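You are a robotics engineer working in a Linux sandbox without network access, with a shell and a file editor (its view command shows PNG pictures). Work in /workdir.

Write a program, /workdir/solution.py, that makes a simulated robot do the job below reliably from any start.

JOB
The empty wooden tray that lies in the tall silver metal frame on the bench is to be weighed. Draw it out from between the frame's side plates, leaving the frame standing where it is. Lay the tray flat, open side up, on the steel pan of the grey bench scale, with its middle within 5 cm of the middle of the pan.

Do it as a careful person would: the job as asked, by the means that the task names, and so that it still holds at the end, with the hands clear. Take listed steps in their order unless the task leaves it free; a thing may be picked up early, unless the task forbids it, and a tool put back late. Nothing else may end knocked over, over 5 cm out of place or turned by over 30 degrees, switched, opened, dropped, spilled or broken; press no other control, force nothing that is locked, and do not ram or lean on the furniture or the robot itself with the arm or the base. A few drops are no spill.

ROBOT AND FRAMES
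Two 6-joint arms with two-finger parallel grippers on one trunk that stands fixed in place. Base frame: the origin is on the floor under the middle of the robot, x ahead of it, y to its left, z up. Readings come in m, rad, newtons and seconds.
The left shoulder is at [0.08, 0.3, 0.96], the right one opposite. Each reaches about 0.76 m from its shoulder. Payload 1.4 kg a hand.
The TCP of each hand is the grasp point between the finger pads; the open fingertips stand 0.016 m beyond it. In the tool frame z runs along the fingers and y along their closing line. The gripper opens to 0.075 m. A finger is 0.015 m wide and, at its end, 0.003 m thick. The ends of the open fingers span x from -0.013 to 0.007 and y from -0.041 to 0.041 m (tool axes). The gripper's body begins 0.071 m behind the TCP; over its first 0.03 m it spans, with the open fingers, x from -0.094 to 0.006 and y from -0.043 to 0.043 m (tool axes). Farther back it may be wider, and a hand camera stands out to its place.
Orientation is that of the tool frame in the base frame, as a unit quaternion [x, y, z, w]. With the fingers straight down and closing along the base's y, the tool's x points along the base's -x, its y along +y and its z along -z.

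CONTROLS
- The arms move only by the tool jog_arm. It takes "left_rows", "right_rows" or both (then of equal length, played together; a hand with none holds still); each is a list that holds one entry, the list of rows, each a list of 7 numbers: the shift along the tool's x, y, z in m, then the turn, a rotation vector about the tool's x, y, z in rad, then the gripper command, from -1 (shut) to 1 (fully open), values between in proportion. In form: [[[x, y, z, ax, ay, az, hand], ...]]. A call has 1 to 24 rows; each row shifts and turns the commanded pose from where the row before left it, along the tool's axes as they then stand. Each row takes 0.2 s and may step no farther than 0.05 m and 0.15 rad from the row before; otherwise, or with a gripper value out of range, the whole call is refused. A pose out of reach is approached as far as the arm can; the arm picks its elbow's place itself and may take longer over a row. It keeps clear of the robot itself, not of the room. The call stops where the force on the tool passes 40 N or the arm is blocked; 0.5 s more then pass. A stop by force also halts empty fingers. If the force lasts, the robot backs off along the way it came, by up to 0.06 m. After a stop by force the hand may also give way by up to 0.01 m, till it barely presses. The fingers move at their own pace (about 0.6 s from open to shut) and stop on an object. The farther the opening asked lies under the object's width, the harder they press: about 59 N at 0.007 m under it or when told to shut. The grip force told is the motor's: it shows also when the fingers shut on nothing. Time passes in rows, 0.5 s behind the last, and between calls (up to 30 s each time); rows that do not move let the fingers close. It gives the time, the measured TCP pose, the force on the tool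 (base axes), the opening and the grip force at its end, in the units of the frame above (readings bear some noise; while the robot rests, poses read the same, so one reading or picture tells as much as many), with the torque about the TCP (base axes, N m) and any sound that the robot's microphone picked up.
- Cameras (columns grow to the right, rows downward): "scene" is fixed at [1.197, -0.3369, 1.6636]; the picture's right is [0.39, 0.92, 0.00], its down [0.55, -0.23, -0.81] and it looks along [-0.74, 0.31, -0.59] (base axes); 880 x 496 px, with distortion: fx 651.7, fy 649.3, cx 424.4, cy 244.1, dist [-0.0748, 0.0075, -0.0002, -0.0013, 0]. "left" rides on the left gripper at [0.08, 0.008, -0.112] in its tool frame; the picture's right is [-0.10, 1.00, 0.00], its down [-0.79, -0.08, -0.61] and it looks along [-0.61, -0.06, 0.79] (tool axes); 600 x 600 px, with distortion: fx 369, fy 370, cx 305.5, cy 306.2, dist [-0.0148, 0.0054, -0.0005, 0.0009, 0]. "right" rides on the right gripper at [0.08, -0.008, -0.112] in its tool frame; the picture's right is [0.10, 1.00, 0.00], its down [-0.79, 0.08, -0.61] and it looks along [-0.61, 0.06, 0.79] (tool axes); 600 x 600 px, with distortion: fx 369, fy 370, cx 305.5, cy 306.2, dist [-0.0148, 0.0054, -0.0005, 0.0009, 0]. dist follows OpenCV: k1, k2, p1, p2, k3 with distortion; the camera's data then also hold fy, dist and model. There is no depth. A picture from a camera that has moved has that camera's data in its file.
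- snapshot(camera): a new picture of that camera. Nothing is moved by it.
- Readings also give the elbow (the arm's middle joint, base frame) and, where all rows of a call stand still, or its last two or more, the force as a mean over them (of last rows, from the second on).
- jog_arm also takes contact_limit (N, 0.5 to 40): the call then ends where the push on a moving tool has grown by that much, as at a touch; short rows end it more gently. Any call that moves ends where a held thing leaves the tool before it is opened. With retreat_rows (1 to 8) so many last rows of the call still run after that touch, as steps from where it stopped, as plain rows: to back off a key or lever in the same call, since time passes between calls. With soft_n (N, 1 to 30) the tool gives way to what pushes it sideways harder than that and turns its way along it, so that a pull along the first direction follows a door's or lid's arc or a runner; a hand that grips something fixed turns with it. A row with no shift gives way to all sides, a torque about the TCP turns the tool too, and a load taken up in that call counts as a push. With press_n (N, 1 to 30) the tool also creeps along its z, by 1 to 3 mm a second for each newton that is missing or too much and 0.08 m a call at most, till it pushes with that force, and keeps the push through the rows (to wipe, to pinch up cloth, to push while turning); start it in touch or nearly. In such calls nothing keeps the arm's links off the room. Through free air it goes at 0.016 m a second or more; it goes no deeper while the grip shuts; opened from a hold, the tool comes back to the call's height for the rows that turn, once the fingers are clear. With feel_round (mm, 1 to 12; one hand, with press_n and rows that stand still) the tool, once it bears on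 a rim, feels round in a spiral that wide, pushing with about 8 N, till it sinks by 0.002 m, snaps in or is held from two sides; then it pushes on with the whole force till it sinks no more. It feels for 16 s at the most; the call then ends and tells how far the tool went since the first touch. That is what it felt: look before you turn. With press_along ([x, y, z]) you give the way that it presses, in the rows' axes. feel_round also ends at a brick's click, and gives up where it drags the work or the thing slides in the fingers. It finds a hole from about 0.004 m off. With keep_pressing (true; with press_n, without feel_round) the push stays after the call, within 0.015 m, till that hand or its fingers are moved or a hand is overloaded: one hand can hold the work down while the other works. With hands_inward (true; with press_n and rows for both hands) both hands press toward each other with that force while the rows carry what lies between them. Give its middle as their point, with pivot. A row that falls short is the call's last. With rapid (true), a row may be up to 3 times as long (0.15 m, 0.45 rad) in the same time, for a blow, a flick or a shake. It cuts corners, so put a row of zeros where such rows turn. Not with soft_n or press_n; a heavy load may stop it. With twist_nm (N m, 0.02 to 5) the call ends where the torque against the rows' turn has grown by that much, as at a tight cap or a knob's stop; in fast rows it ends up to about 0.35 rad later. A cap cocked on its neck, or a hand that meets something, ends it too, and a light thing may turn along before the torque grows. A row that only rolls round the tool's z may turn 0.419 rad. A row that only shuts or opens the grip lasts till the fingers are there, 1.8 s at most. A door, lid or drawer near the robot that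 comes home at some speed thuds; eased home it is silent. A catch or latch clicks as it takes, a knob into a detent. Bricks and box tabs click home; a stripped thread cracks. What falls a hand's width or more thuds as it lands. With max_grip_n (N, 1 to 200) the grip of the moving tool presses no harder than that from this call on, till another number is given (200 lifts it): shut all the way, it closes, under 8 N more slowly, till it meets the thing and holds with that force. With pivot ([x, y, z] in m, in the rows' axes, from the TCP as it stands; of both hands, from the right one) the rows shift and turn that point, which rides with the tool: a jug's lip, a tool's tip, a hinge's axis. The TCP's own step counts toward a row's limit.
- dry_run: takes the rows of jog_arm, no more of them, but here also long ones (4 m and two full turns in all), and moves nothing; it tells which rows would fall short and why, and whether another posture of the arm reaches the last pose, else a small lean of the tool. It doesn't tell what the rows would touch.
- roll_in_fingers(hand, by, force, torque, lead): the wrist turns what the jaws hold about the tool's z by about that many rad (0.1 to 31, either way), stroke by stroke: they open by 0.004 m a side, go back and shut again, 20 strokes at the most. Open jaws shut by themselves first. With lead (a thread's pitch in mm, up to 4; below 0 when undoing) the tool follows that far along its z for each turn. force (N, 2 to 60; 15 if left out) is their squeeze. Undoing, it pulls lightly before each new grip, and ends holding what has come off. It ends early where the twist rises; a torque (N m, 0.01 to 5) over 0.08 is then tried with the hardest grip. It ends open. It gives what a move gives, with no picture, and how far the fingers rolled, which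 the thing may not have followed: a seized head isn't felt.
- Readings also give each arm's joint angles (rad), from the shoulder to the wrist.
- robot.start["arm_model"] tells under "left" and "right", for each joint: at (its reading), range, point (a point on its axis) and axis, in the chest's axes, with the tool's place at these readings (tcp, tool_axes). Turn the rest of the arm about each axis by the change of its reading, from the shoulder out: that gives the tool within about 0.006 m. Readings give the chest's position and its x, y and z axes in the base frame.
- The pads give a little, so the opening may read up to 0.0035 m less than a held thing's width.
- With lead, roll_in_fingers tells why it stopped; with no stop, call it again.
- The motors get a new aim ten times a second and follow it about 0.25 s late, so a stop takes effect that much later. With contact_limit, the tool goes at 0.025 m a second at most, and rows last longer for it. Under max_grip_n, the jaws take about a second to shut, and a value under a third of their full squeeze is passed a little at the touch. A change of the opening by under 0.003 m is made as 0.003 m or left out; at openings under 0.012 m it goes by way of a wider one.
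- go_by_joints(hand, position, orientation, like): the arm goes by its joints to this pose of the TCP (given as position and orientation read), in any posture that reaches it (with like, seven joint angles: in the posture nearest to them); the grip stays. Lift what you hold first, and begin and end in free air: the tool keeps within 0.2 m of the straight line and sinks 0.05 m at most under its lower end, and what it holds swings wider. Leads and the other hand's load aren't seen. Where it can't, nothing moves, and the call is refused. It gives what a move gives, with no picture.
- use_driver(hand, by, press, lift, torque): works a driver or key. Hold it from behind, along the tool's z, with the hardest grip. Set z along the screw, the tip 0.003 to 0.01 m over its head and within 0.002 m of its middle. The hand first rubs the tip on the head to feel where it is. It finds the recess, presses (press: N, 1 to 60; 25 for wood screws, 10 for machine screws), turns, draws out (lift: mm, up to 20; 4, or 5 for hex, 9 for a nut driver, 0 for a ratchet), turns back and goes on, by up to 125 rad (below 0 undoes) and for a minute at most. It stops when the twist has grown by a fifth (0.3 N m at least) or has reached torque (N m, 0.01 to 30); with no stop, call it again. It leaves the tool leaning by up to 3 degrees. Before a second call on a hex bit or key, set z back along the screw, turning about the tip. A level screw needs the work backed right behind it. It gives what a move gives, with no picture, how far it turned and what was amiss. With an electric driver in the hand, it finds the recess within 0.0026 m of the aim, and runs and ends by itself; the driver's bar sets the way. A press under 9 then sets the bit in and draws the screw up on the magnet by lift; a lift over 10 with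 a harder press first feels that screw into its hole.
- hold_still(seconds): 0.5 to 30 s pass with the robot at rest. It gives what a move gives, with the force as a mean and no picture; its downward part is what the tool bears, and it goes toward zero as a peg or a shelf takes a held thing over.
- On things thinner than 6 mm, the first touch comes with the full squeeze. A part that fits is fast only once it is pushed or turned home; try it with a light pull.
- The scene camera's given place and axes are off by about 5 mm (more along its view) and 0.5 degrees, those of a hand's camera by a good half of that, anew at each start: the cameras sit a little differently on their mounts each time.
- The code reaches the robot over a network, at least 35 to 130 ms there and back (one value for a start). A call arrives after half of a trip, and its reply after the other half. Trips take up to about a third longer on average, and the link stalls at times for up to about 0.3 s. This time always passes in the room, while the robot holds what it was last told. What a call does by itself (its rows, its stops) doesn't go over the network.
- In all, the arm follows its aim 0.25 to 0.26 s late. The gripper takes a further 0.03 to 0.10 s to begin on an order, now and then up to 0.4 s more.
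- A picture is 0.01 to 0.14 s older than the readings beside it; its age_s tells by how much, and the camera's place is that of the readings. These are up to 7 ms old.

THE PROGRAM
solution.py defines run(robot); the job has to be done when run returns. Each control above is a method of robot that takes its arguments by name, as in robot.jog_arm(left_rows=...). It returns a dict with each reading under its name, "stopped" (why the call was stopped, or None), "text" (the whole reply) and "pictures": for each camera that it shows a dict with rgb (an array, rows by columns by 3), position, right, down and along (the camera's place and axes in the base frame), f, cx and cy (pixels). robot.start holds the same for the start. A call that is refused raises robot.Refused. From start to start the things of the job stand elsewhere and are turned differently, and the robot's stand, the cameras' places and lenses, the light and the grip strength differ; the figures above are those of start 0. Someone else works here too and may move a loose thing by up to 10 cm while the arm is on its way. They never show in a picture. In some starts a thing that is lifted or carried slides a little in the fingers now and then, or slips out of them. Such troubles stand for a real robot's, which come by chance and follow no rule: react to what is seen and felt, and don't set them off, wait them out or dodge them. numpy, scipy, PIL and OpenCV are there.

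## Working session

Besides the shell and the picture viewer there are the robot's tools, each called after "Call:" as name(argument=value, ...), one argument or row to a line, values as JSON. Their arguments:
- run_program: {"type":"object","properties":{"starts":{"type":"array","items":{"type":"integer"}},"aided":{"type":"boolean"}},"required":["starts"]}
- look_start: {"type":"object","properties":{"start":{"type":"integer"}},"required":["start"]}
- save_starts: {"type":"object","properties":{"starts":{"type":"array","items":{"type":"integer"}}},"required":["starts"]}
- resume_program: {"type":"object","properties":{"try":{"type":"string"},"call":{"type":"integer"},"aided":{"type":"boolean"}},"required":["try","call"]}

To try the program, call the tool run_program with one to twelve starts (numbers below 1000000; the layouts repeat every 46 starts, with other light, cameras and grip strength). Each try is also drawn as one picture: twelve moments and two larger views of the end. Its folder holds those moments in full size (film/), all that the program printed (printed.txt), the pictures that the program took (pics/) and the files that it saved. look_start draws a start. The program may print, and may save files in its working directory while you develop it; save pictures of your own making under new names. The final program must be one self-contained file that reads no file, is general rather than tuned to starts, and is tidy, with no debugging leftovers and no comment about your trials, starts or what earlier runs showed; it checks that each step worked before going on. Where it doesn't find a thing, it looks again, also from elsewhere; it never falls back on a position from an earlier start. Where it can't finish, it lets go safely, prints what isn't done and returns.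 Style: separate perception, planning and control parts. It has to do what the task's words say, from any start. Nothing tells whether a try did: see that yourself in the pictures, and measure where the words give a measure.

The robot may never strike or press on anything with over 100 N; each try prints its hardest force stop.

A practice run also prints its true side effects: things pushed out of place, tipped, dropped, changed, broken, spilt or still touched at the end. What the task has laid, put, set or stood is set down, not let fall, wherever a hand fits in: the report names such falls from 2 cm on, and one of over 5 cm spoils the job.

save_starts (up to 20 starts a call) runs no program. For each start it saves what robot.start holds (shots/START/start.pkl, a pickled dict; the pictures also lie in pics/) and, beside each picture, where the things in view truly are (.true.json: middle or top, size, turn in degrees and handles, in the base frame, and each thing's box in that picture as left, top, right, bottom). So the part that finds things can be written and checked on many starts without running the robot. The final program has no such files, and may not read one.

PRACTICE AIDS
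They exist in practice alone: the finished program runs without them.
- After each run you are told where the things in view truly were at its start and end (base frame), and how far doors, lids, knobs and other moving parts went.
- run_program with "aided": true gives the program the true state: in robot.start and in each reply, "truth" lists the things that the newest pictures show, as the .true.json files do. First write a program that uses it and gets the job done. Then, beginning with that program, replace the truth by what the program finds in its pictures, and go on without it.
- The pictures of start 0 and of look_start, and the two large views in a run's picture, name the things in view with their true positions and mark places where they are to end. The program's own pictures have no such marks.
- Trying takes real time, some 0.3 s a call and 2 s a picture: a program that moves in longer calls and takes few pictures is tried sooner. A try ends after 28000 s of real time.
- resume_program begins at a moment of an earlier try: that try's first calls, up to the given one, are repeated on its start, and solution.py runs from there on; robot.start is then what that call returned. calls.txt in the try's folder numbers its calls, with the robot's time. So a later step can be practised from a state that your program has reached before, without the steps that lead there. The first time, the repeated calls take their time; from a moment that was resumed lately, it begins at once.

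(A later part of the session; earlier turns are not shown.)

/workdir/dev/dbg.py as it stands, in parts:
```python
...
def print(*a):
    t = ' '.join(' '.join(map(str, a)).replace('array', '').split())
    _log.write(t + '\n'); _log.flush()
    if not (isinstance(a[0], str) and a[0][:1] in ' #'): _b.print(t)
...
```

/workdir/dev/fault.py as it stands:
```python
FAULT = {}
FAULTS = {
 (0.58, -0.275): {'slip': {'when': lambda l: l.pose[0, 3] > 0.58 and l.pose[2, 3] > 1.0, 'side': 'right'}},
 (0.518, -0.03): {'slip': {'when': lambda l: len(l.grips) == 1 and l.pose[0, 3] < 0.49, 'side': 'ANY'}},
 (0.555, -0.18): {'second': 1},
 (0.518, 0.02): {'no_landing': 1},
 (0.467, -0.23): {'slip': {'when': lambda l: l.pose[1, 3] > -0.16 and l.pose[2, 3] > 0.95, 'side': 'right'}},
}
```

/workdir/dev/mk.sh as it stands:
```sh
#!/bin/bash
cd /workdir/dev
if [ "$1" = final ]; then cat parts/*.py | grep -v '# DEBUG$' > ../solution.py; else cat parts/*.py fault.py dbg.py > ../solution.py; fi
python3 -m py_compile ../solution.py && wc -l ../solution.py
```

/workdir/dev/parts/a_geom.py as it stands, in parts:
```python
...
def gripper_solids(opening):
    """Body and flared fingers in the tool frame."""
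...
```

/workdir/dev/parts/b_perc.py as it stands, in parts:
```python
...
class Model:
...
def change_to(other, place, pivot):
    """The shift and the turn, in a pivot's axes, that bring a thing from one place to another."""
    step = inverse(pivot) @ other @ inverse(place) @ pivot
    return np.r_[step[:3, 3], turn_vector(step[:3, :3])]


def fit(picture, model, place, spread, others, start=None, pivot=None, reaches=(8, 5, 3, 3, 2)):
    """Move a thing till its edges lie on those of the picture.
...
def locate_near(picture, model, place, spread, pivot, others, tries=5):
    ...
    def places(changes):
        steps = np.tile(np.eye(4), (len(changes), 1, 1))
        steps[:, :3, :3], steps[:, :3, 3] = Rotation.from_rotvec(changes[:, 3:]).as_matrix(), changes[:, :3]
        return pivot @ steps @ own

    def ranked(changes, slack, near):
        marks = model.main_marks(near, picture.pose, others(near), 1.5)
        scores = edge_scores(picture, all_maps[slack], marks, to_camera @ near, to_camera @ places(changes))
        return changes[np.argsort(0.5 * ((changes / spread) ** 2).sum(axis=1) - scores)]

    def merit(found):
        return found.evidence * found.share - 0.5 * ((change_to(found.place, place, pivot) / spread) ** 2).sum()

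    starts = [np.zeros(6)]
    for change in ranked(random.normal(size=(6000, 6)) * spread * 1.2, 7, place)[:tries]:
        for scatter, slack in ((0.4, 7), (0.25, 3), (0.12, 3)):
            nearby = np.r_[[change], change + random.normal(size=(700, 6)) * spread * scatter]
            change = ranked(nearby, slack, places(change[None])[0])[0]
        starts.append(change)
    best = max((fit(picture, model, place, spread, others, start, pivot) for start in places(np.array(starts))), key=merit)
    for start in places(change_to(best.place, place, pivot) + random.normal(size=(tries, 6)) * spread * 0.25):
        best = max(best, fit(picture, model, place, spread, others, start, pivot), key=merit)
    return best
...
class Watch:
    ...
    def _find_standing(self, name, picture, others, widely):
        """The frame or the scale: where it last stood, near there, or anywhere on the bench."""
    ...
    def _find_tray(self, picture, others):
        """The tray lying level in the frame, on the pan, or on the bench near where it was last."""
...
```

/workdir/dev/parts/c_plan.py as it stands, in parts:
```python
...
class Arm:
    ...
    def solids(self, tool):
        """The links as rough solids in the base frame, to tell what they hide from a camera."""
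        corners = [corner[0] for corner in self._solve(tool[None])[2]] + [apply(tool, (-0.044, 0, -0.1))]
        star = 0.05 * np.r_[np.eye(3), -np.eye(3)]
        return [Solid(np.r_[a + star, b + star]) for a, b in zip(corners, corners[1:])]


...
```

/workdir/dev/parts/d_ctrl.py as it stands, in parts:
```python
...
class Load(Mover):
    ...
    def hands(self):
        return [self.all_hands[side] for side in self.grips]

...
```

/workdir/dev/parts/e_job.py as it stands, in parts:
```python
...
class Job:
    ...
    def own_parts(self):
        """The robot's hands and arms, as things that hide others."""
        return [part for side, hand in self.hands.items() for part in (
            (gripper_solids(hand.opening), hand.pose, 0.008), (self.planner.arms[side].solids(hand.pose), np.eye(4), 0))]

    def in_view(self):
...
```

Call:
run_program(
  starts=[2,8,13,5,30],
  aided=true,
)

```text
start 2: the program ran to its end; ended at 252 s after 106 calls; force stops 0; side effects: none; picture: runs/027_start2/film.png
truly, at the start (base frame, m): empty wooden tray middle [0.518, -0.03, 0.897], turned -90.0 degrees; bench scale pan top [0.574, 0.3, 0.98], turned -90.0 degrees; bench scale tare button middle [0.382, 0.24, 0.932], slid to -0.0 (shut 0.0, open 0.002); brass cartridge middle [0.58, -0.31, 0.893], turned 3.0 degrees; bench scale middle [0.551, 0.3, 1.054], turned -90.0 degrees; right bench drawer middle [0.549, -0.2, 0.752], slid to 0.0 (shut 0.0, open 0.36); brass cartridge middle [0.602, -0.31, 0.893], turned 3.0 degrees; brass cartridge middle [0.623, -0.31, 0.893], turned 3.0 degrees; brass cartridge middle [0.645, -0.31, 0.893], turned 3.0 degrees; brass cartridge middle [0.602, -0.51, 0.893], turned 3.0 degrees; brass cartridge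 middle [0.58, -0.51, 0.893], turned 3.0 degrees; brass cartridge middle [0.666, -0.31, 0.893], turned 3.0 degrees; part-filled wooden tray middle [0.688, -0.31, 0.893], turned -90.0 degrees; brass cartridge middle [0.645, -0.51, 0.893], turned 3.0 degrees; brass cartridge middle [0.623, -0.51, 0.893], turned 3.0 degrees; brass cartridge middle [0.71, -0.31, 0.893], turned 3.0 degrees
truly, at the end (base frame, m): empty wooden tray middle [0.55, 0.289, 0.992], turned -61.0 degrees; bench scale pan top [0.574, 0.3, 0.98], turned -90.0 degrees; bench scale tare button middle [0.382, 0.24, 0.932], slid to -0.0 (shut 0.0, open 0.002); brass cartridge middle [0.58, -0.51, 0.893], turned 3.0 degrees; brass cartridge middle [0.602, -0.51, 0.893], turned 3.0 degrees; brass cartridge middle [0.623, -0.51, 0.893], turned 3.0 degrees; brass cartridge middle [0.58, -0.31, 0.893], turned 3.0 degrees; bench scale middle [0.551, 0.3, 1.054], turned -90.0 degrees; brass cartridge middle [0.645, -0.51, 0.893], turned 3.0 degrees
truly, parts that move: bench scale tare button slides from 0 (shut) to 2 (open) mm: -0 at the start, -0 to -0 on the way, -0 at the end; right bench drawer slides from 0 (shut) to 360 (open) mm: 0 at the start, 0 to 0 on the way, 0 at the end
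INJECT right None
Setback: the tray slipped out of the fingers.
Done: the tray lies on the pan.

start 8: the program ran to its end; ended at 271 s after 121 calls; force stops 0; side effects: none; picture: runs/027_start8/film.png
truly, at the start (base frame, m): empty wooden tray middle [0.555, -0.18, 0.897], turned -90.0 degrees; bench scale pan top [0.615, 0.15, 0.985], turned -90.0 degrees; right bench drawer middle [0.499, -0.35, 0.752], slid to 0.0 (shut 0.0, open 0.36); left bench drawer middle [0.499, 0.55, 0.752], slid to 0.0 (shut 0.0, open 0.36); bench scale middle [0.595, 0.15, 1.06], turned -90.0 degrees; brass cartridge middle [0.617, -0.46, 0.893], turned 3.0 degrees; brass cartridge middle [0.639, -0.46, 0.893], turned 3.0 degrees; metal frame middle [0.555, -0.18, 1.045], turned -90.0 degrees; brass cartridge middle [0.66, -0.46, 0.893], turned 3.0 degrees; brass cartridge middle [0.682, -0.46, 0.893], turned 3.0 degrees; brass cartridge middle [0.703, -0.46, 0.893], turned 3.0 degrees; part-filled wooden tray middle [0.725, -0.46, 0.893], turned -90.0 degrees
truly, at the end (base frame, m): empty wooden tray middle [0.616, 0.146, 0.998], turned -91.0 degrees; bench scale pan top [0.615, 0.15, 0.985], turned -90.0 degrees; brass cartridge middle [0.617, -0.46, 0.893], turned 3.0 degrees; brass cartridge middle [0.639, -0.46, 0.893], turned 3.0 degrees; brass cartridge middle [0.617, -0.66, 0.893], turned 3.0 degrees; right bench drawer middle [0.499, -0.35, 0.752], slid to 0.0 (shut 0.0, open 0.36); brass cartridge middle [0.639, -0.66, 0.893], turned 3.0 degrees
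truly, parts that move: right bench drawer slides from 0 (shut) to 360 (open) mm: 0 at the start, 0 to 0 on the way, 0 at the end; left bench drawer slides from 0 (shut) to 360 (open) mm: 0 at the start, 0 to 0 on the way, 0 at the end; bench scale tare button slides from 0 (shut) to 2 (open) mm: -0 at the start, -0 to -0 on the way, -0 at the end
Setback: INJECTED second hand fails.
Done: the tray lies on the pan.

start 13: the program ran to its end; ended at 200 s after 88 calls; force stops 0; side effects: none; picture: runs/027_start13/film.png
truly, at the start (base frame, m): empty wooden tray middle [0.518, 0.02, 0.897], turned -90.0 degrees; bench scale pan top [0.578, 0.35, 0.985], turned -90.0 degrees; bench scale tare button middle [0.384, 0.29, 0.944], slid to -0.0 (shut 0.0, open 0.002); brass cartridge middle [0.58, -0.26, 0.893], turned 3.0 degrees; right bench drawer middle [0.499, -0.15, 0.752], slid to 0.0 (shut 0.0, open 0.36); brass cartridge middle [0.602, -0.26, 0.893], turned 3.0 degrees; brass cartridge middle [0.623, -0.26, 0.893], turned 3.0 degrees; brass cartridge middle [0.58, -0.46, 0.893], turned 3.0 degrees; brass cartridge middle [0.602, -0.46, 0.893], turned 3.0 degrees; brass cartridge middle [0.645, -0.26, 0.893], turned 3.0 degrees; brass cartridge middle [0.666, -0.26, 0.893], turned 3.0 degrees; brass cartridge middle [0.623, -0.46, 0.893], turned 3.0 degrees; brass cartridge middle [0.645, -0.46, 0.893], turned 3.0 degrees; bench scale middle [0.558, 0.35, 1.06], turned -90.0 degrees; part-filled wooden tray middle [0.688, -0.26, 0.893], turned -90.0 degrees; brass cartridge middle [0.666, -0.46, 0.893], turned 3.0 degrees
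truly, at the end (base frame, m): empty wooden tray middle [0.414, -0.349, 0.893], turned -153.0 degrees; bench scale pan top [0.578, 0.35, 0.985], turned -90.0 degrees; bench scale tare button middle [0.384, 0.29, 0.944], slid to -0.0 (shut 0.0, open 0.002); brass cartridge middle [0.58, -0.46, 0.893], turned 3.0 degrees; bench scale middle [0.558, 0.35, 1.06], turned -90.0 degrees; brass cartridge middle [0.602, -0.46, 0.893], turned 3.0 degrees; brass cartridge middle [0.623, -0.46, 0.893], turned 3.0 degrees
truly, parts that move: bench scale tare button slides from 0 (shut) to 2 (open) mm: -0 at the start, -0 to -0 on the way, -0 at the end; right bench drawer slides from 0 (shut) to 360 (open) mm: 0 at the start, 0 to 0 on the way, 0 at the end
Setback: the pan is out of reach.
Setback: the pan is out of reach.
Setback: the pan is out of reach.
Setback: the pan is out of reach.
Not done: the tray does not lie on the middle of the pan.

start 5: the program ran to its end; ended at 239 s after 92 calls; force stops 0; side effects: none; picture: runs/027_start5/film.png
truly, at the start (base frame, m): empty wooden tray middle [0.58, -0.275, 0.897], turned -90.0 degrees; bench scale pan top [0.64, 0.055, 0.985], turned -90.0 degrees; left bench drawer middle [0.449, 0.4, 0.752], slid to 0.0 (shut 0.0, open 0.36); right bench drawer middle [0.449, -0.5, 0.752], slid to 0.0 (shut 0.0, open 0.36); metal frame middle [0.58, -0.275, 1.045], turned -90.0 degrees; bench scale middle [0.62, 0.055, 1.06], turned -90.0 degrees; brass cartridge middle [0.642, -0.555, 0.893], turned 3.0 degrees
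truly, at the end (base frame, m): empty wooden tray middle [0.636, 0.045, 0.998], turned -41.0 degrees; bench scale pan top [0.64, 0.055, 0.985], turned -90.0 degrees; right bench drawer middle [0.449, -0.5, 0.752], slid to 0.0 (shut 0.0, open 0.36); metal frame middle [0.58, -0.275, 1.045], turned -90.0 degrees; brass cartridge middle [0.642, -0.555, 0.893], turned 3.0 degrees
truly, parts that move: left bench drawer slides from 0 (shut) to 360 (open) mm: 0 at the start, 0 to 0 on the way, 0 at the end; right bench drawer slides from 0 (shut) to 360 (open) mm: 0 at the start, 0 to 0 on the way, 0 at the end; bench scale tare button slides from 0 (shut) to 2 (open) mm: -0 at the start, -0 to -0 on the way, -0 at the end
INJECT right None
Setback: the tray slipped out of the fingers.
Done: the tray lies on the pan.

start 30: the program ran to its end; ended at 509 s after 176 calls; force stops 0; side effects: none; picture: runs/027_start30/film.png
truly, at the start (base frame, m): empty wooden tray middle [0.467, -0.23, 0.897], turned -90.0 degrees; bench scale pan top [0.527, 0.1, 0.985], turned -90.0 degrees; bench scale tare button middle [0.333, 0.04, 0.944], slid to -0.0 (shut 0.0, open 0.002); bench scale middle [0.507, 0.1, 1.06], turned -90.0 degrees; brass cartridge middle [0.529, -0.51, 0.893], turned 3.0 degrees; metal frame middle [0.467, -0.23, 1.045], turned -90.0 degrees; brass cartridge middle [0.551, -0.51, 0.893], turned 3.0 degrees; right bench drawer middle [0.449, -0.4, 0.752], slid to 0.0 (shut 0.0, open 0.36); brass cartridge middle [0.572, -0.51, 0.893], turned 3.0 degrees; left bench drawer middle [0.449, 0.5, 0.752], slid to 0.0 (shut 0.0, open 0.36); brass cartridge middle [0.594, -0.51, 0.893], turned 3.0 degrees; brass cartridge middle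 [0.615, -0.51, 0.893], turned 3.0 degrees; brass cartridge middle [0.551, -0.71, 0.893], turned 3.0 degrees; brass cartridge middle [0.529, -0.71, 0.893], turned 3.0 degrees; part-filled wooden tray middle [0.637, -0.51, 0.893], turned -90.0 degrees; brass cartridge middle [0.572, -0.71, 0.893], turned 3.0 degrees
truly, at the end (base frame, m): empty wooden tray middle [0.539, 0.101, 0.998], turned 3.0 degrees; bench scale pan top [0.527, 0.1, 0.985], turned -90.0 degrees; brass cartridge middle [0.529, -0.51, 0.893], turned 3.0 degrees; brass cartridge middle [0.551, -0.51, 0.893], turned 3.0 degrees; brass cartridge middle [0.572, -0.51, 0.893], turned 3.0 degrees; metal frame middle [0.467, -0.23, 1.045], turned -90.0 degrees; brass cartridge middle [0.551, -0.71, 0.893], turned 3.0 degrees; brass cartridge middle [0.529, -0.71, 0.893], turned 3.0 degrees; brass cartridge middle [0.594, -0.51, 0.893], turned 3.0 degrees; right bench drawer middle [0.449, -0.4, 0.752], slid to 0.0 (shut 0.0, open 0.36); brass cartridge middle [0.615, -0.51, 0.893], turned 3.0 degrees; brass cartridge middle [0.572, -0.71, 0.893], turned 3.0 degrees; brass cartridge middle [0.594, -0.71, 0.893], turned 3.0 degrees; part-filled wooden tray middle [0.637, -0.51, 0.893], turned -90.0 degrees; brass cartridge middle [0.659, -0.51, 0.893], turned 3.0 degrees
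truly, parts that move: bench scale tare button slides from 0 (shut) to 2 (open) mm: -0 at the start, -0 to -0 on the way, -0 at the end; right bench drawer slides from 0 (shut) to 360 (open) mm: 0 at the start, 0 to 0 on the way, 0 at the end; left bench drawer slides from 0 (shut) to 360 (open) mm: 0 at the start, 0 to 0 on the way, 0 at the end
INJECT right None
Setback: the tray slipped out of the fingers.
Setback: the hand's camera does not show the tray where it was expected.
Setback: the hand's camera does not show the tray where it was expected.
Setback: the hand's camera does not show the tray where it was expected.
Done: the tray lies on the pan.
```

View /workdir/runs/027_start30/film.png

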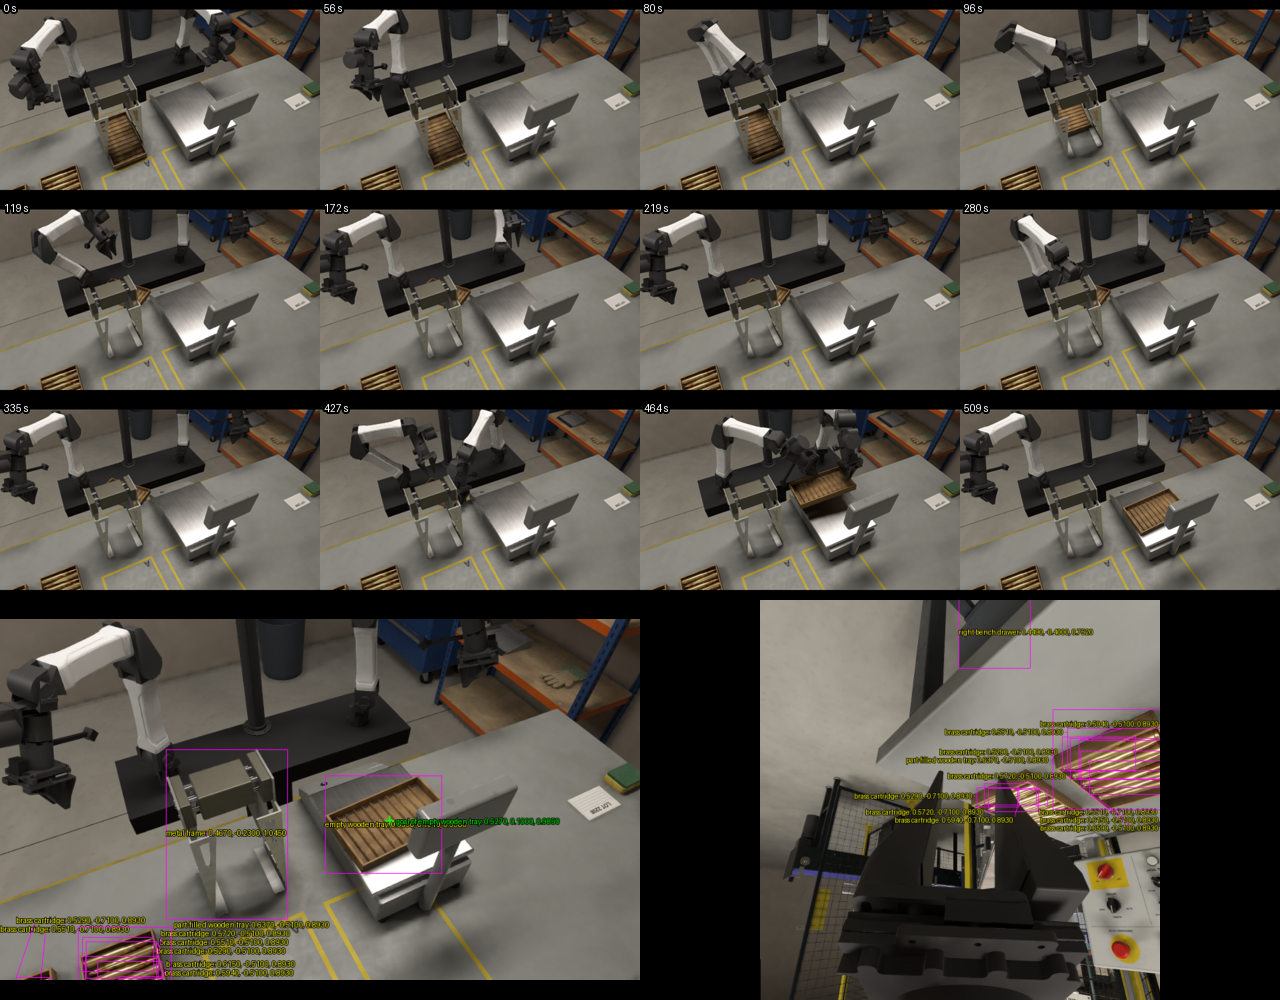

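```bash
cd /workdir/dev; grep -v "^#[0-9]* t=\|^route\|^option" ../runs/027_start30/dbg.txt | awk '/INJECT/{f=1} f' | head -70 | cut -c1-150
```

```text
INJECT right None
Setback: the tray slipped out of the fingers.
#47 snap scene tray [0.207, -0.123, 0.884] -52.0 6
tray fit [ 0.444 -0.252 0.898] 0.18 41 0.0
tray fit [0.472 0.152 0.998] 0.27 56 0.0
tray fit [ 0.281 -0.141 0.893] 0.45 51 0.28
#52 snap left tray [0.207, -0.123, 0.884] -52.0 6
righted by frame 0.58 44 [0.034 0.047]
righted by scale 0.72 106 [0.024 0.043]
tray fit [ 0.41 -0.185 0.898] 0.22 17 0.05
tray fit [0.54 0.105 0.998] 0.28 45 0.0
tray fit [ 0.217 -0.04 0.894] 0.63 47 0.81
tray from pan [-0.312 -0.134 -0.092]
plan [('left', ([0.1 , 0.07 , 0.01 , 3.142, 0.908])), ('right', ([ 0. , 0.07 , 0.01 , -0. , 0.855]))]
#61 snap scene tray [0.207, -0.123, 0.884] -52.0 6
frame moved by [-0.1 0. -0.1]
scale moved by [ 0. -0.3 -0. ]
tray fit [ 0.441 -0.252 0.898] 0.19 43 0.0
tray fit [0.472 0.141 0.998] 0.26 54 0.0
tray fit [ 0.281 -0.141 0.893] 0.44 50 0.28
tray moved by None
#62 snap left tray [0.207, -0.123, 0.884] -52.0 6
sight 0.4 108 [ 0.195 -0.065 0.898] [-2.1 -0.5 0.8] [-22.3 -25.5 4.1]
Setback: the hand's camera does not show the tray where it was expected.
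#67 snap scene tray [0.207, -0.123, 0.884] -52.0 6
tray fit [ 0.444 -0.252 0.898] 0.18 42 0.0
tray fit [0.472 0.152 0.998] 0.27 56 0.0
tray fit [ 0.281 -0.141 0.893] 0.45 50 0.28
#72 snap left tray [0.207, -0.123, 0.884] -52.0 6
righted by frame 0.54 42 [0.034 0.05 ]
righted by scale 0.69 99 [0.024 0.047]
tray fit [ 0.366 -0.193 0.897] 0.18 13 0.0
tray fit [0.557 0.062 0.998] 0.19 24 0.01
tray fit [ 0.217 -0.04 0.893] 0.62 46 0.84
tray from pan [-0.312 -0.134 -0.092]
plan [('right', ([ 0. , 0.07 , 0.01 , -0. , 0.855])), ('left', ([0.1 , 0.07 , 0.01 , 3.142, 0.908]))]
#81 snap scene tray [0.207, -0.123, 0.884] -52.0 6
frame moved by [-0. 0.1 -0. ]
scale moved by [ 0.1 -0.5 0.1]
tray fit [ 0.444 -0.252 0.897] 0.19 43 0.0
tray fit [0.472 0.152 0.999] 0.27 56 0.0
tray fit [ 0.28 -0.141 0.893] 0.45 52 0.29
tray moved by None
#82 snap right tray [0.207, -0.123, 0.884] -52.0 6
sight 0.51 111 [ 0.208 -0.039 0.865] [-2. -5.5 2.5] [ -9.2 1.4 -28. ]
Setback: the hand's camera does not show the tray where it was expected.
#87 snap scene tray [0.207, -0.123, 0.884] -52.0 6
tray fit [ 0.443 -0.252 0.897] 0.26 60 0.0
tray fit [0.472 0.152 0.998] 0.27 56 0.0
tray fit [ 0.281 -0.141 0.893] 0.45 53 0.28
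#92 snap left tray [0.207, -0.123, 0.884] -52.0 6
righted by frame 0.56 45 [0.035 0.05 ]
righted by scale 0.71 105 [0.025 0.044]
tray fit [ 0.435 -0.189 0.898] 0.19 17 0.0
tray fit [0.54 0.105 0.998] 0.26 39 0.0
tray fit [ 0.216 -0.04 0.893] 0.66 48 0.83
tray from pan [-0.313 -0.133 -0.092]
plan [('left', ([0. , 0.07 , 0.01 , 3.142, 0.855])), ('right', ([-0.122, 0.052, 0.012, -1.571, 0.436]))]
#101 snap scene tray [0.206, -0.123, 0.884] -52.0 6
frame moved by [-0. 0. -0.]
scale moved by [-0. 0. -0.1]
tray fit [ 0.444 -0.252 0.898] 0.18 42 0.0
tray fit [0.472 0.152 0.999] 0.27 56 0.0
tray fit [ 0.281 -0.141 0.893] 0.46 53 0.27
tray moved by None
#102 snap left tray [0.206, -0.123, 0.884] -52.0 6
sight 0.35 68 [ 0.193 -0.065 0.901] [-1.5 -1.7 0.9] [-23.5 -25.1 7.5]
Setback: the hand's camera does not show the tray where it was expected.
#107 snap scene tray [0.206, -0.123, 0.884] -52.0 6
tray fit [ 0.444 -0.252 0.898] 0.18 42 0.0
```

```bash
cd /workdir/dev; rm -rf parts_v4; cp -r parts parts_v4; echo 'FAULT = {}' > fault.py; cat parts/*.py | grep -v '# DEBUG$' > /tmp/f.py; awk 'length>120{print FILENAME": "FNR": "length": "$0}' /tmp/f.py; python3 - <<'E'
import ast,re,collections
src=open('/tmp/f.py').read(); t=ast.parse(src)
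words=collections.Counter(re.findall(r'[A-Za-z_]\w*',src))
for n in ast.walk(t):
    if isinstance(n,(ast.FunctionDef,ast.ClassDef)) and words[n.name]<2: print('unused def',n.name)
    if isinstance(n,ast.Name) and isinstance(n.ctx,ast.Store) and words[n.id]<2: print('unused name',n.id)
    if isinstance(n,ast.Attribute) and isinstance(n.ctx,ast.Store) and words[n.attr]<2: print('unused attr',n.attr)
for f in ast.walk(t):
    if isinstance(f,ast.FunctionDef):
        st={n.id for n in ast.walk(f) if isinstance(n,ast.Name) and isinstance(n.ctx,ast.Store)}|{a.arg for a in f.args.args}
        ld={n.id for n in ast.walk(f) if isinstance(n,ast.Name) and isinstance(n.ctx,ast.Load)}
        u=st-ld-{'_','self'}
        if u: print(f.name,u)
E
wc /tmp/f.py
```

```text
/tmp/f.py: 524: 123:     best = max((fit(picture, model, place, spread, others, start, pivot) for start in places(np.array(starts))), key=merit)
/tmp/f.py: 616: 121:         return self._find_tray(picture, others) if name == "tray" else self._find_standing(name, picture, others, widely)
/tmp/f.py: 1322: 121:             (gripper_solids(hand.opening), hand.pose, 0.008), (self.planner.arms[side].solids(hand.pose), np.eye(4), 0))]
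unused def run
 1595  9121 77539 /tmp/f.py
```

View /workdir/runs/027_start13/film.png

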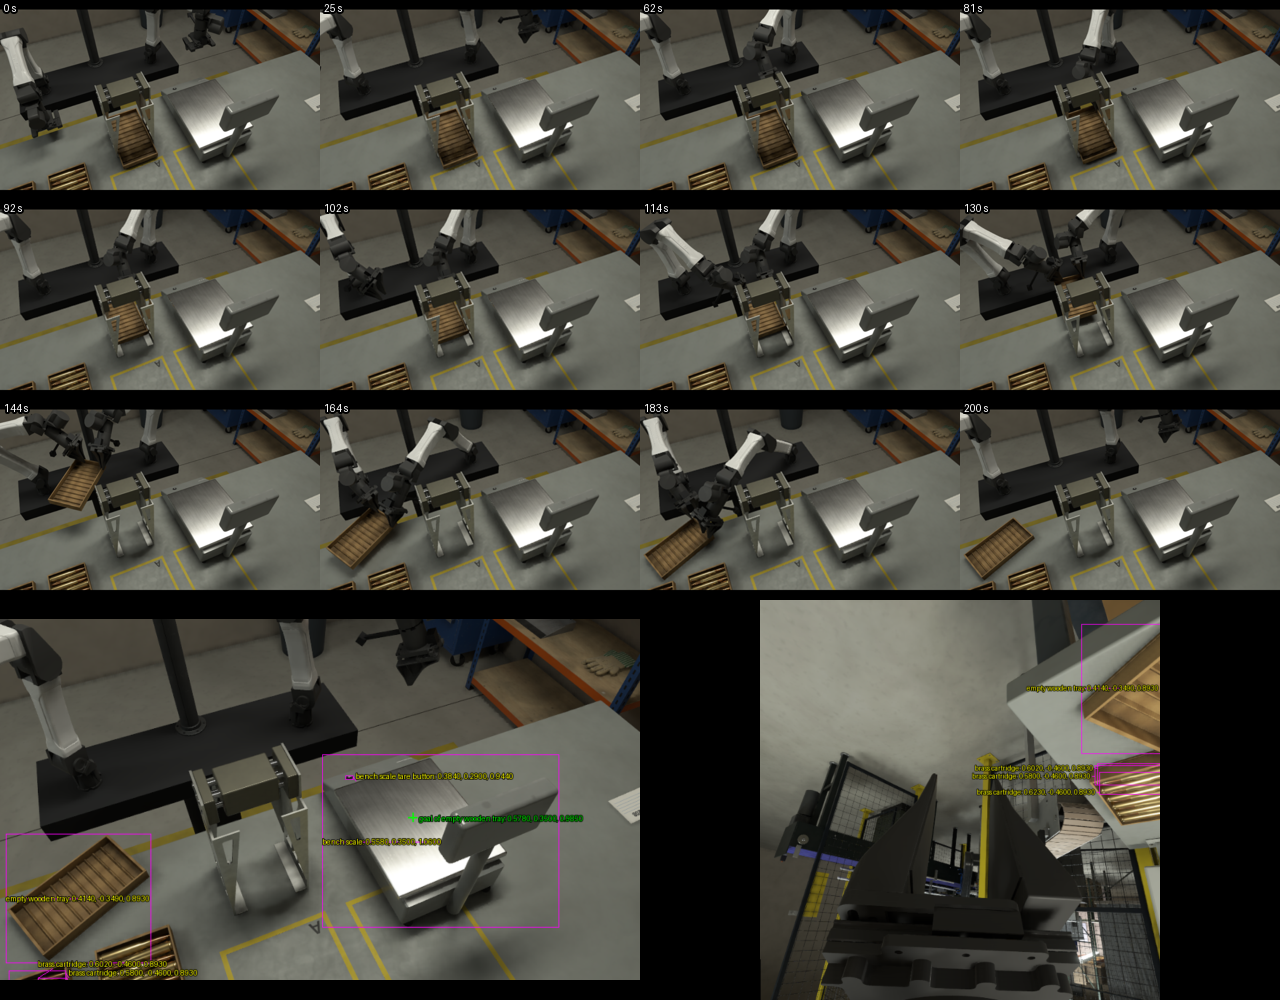

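```bash
cd /workdir/dev; python3 - <<'E'
def rep(f,a,b):
    s=open(f).read(); assert s.count(a)==1,(f,a); open(f,'w').write(s.replace(a,b))
rep('parts/b_perc.py','''    starts = [np.zeros(6)]
''','''    def fits_from(changes):
        return [fit(picture, model, place, spread, others, start, pivot) for start in places(np.array(changes))]

    starts = [np.zeros(6)]
''')
rep('parts/b_perc.py','''    best = max((fit(picture, model, place, spread, others, start, pivot) for start in places(np.array(starts))), key=merit)
    for start in places(change_to(best.place, place, pivot) + random.normal(size=(tries, 6)) * spread * 0.25):
        best = max(best, fit(picture, model, place, spread, others, start, pivot), key=merit)
    return best
''','''    best = max(fits_from(starts), key=merit)
    nearby = change_to(best.place, place, pivot) + random.normal(size=(tries, 6)) * spread * 0.25
    return max(best, *fits_from(nearby), key=merit)
''')
rep('parts/b_perc.py','''        return self._find_tray(picture, others) if name == "tray" else self._find_standing(name, picture, others, widely)
''','''        if name == "tray":
            return self._find_tray(picture, others)
        return self._find_standing(name, picture, others, widely)
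''')
rep('parts/e_job.py','''        return [part for side, hand in self.hands.items() for part in (
            (gripper_solids(hand.opening), hand.pose, 0.008), (self.planner.arms[side].solids(hand.pose), np.eye(4), 0))]
''','''        hands = [(gripper_solids(hand.opening), hand.pose, 0.008) for hand in self.hands.values()]
        arms = [(self.planner.arms[side].solids(hand.pose), np.eye(4), 0.0) for side, hand in self.hands.items()]
        return hands + arms
''')
E
./mk.sh
```

```text
1677 ../solution.py
```

Call:
run_program(
  starts=[53],
)

```text
start 53: the program ran to its end; ended at 181 s after 86 calls; force stops 0; side effects: none; picture: runs/028_start53/film.png
truly, at the start (base frame, m): empty wooden tray middle [0.614, -0.13, 0.897], turned -90.0 degrees; bench scale pan top [0.674, 0.2, 0.985], turned -90.0 degrees; bench scale tare button middle [0.48, 0.14, 0.944], slid to -0.0 (shut 0.0, open 0.002); right bench drawer middle [0.449, -0.3, 0.752], slid to 0.0 (shut 0.0, open 0.36); bench scale middle [0.654, 0.2, 1.06], turned -90.0 degrees; left bench drawer middle [0.449, 0.6, 0.752], slid to 0.0 (shut 0.0, open 0.36)
truly, at the end (base frame, m): empty wooden tray middle [0.672, 0.189, 0.998], turned -89.0 degrees; bench scale pan top [0.674, 0.2, 0.985], turned -90.0 degrees; right bench drawer middle [0.449, -0.3, 0.752], slid to 0.0 (shut 0.0, open 0.36)
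truly, parts that move: bench scale tare button slides from 0 (shut) to 2 (open) mm: -0 at the start, -0 to -0 on the way, -0 at the end; right bench drawer slides from 0 (shut) to 360 (open) mm: 0 at the start, 0 to 0 on the way, 0 at the end; left bench drawer slides from 0 (shut) to 360 (open) mm: 0 at the start, 0 to 0 on the way, 0 at the end
Done: the tray lies on the pan.
```

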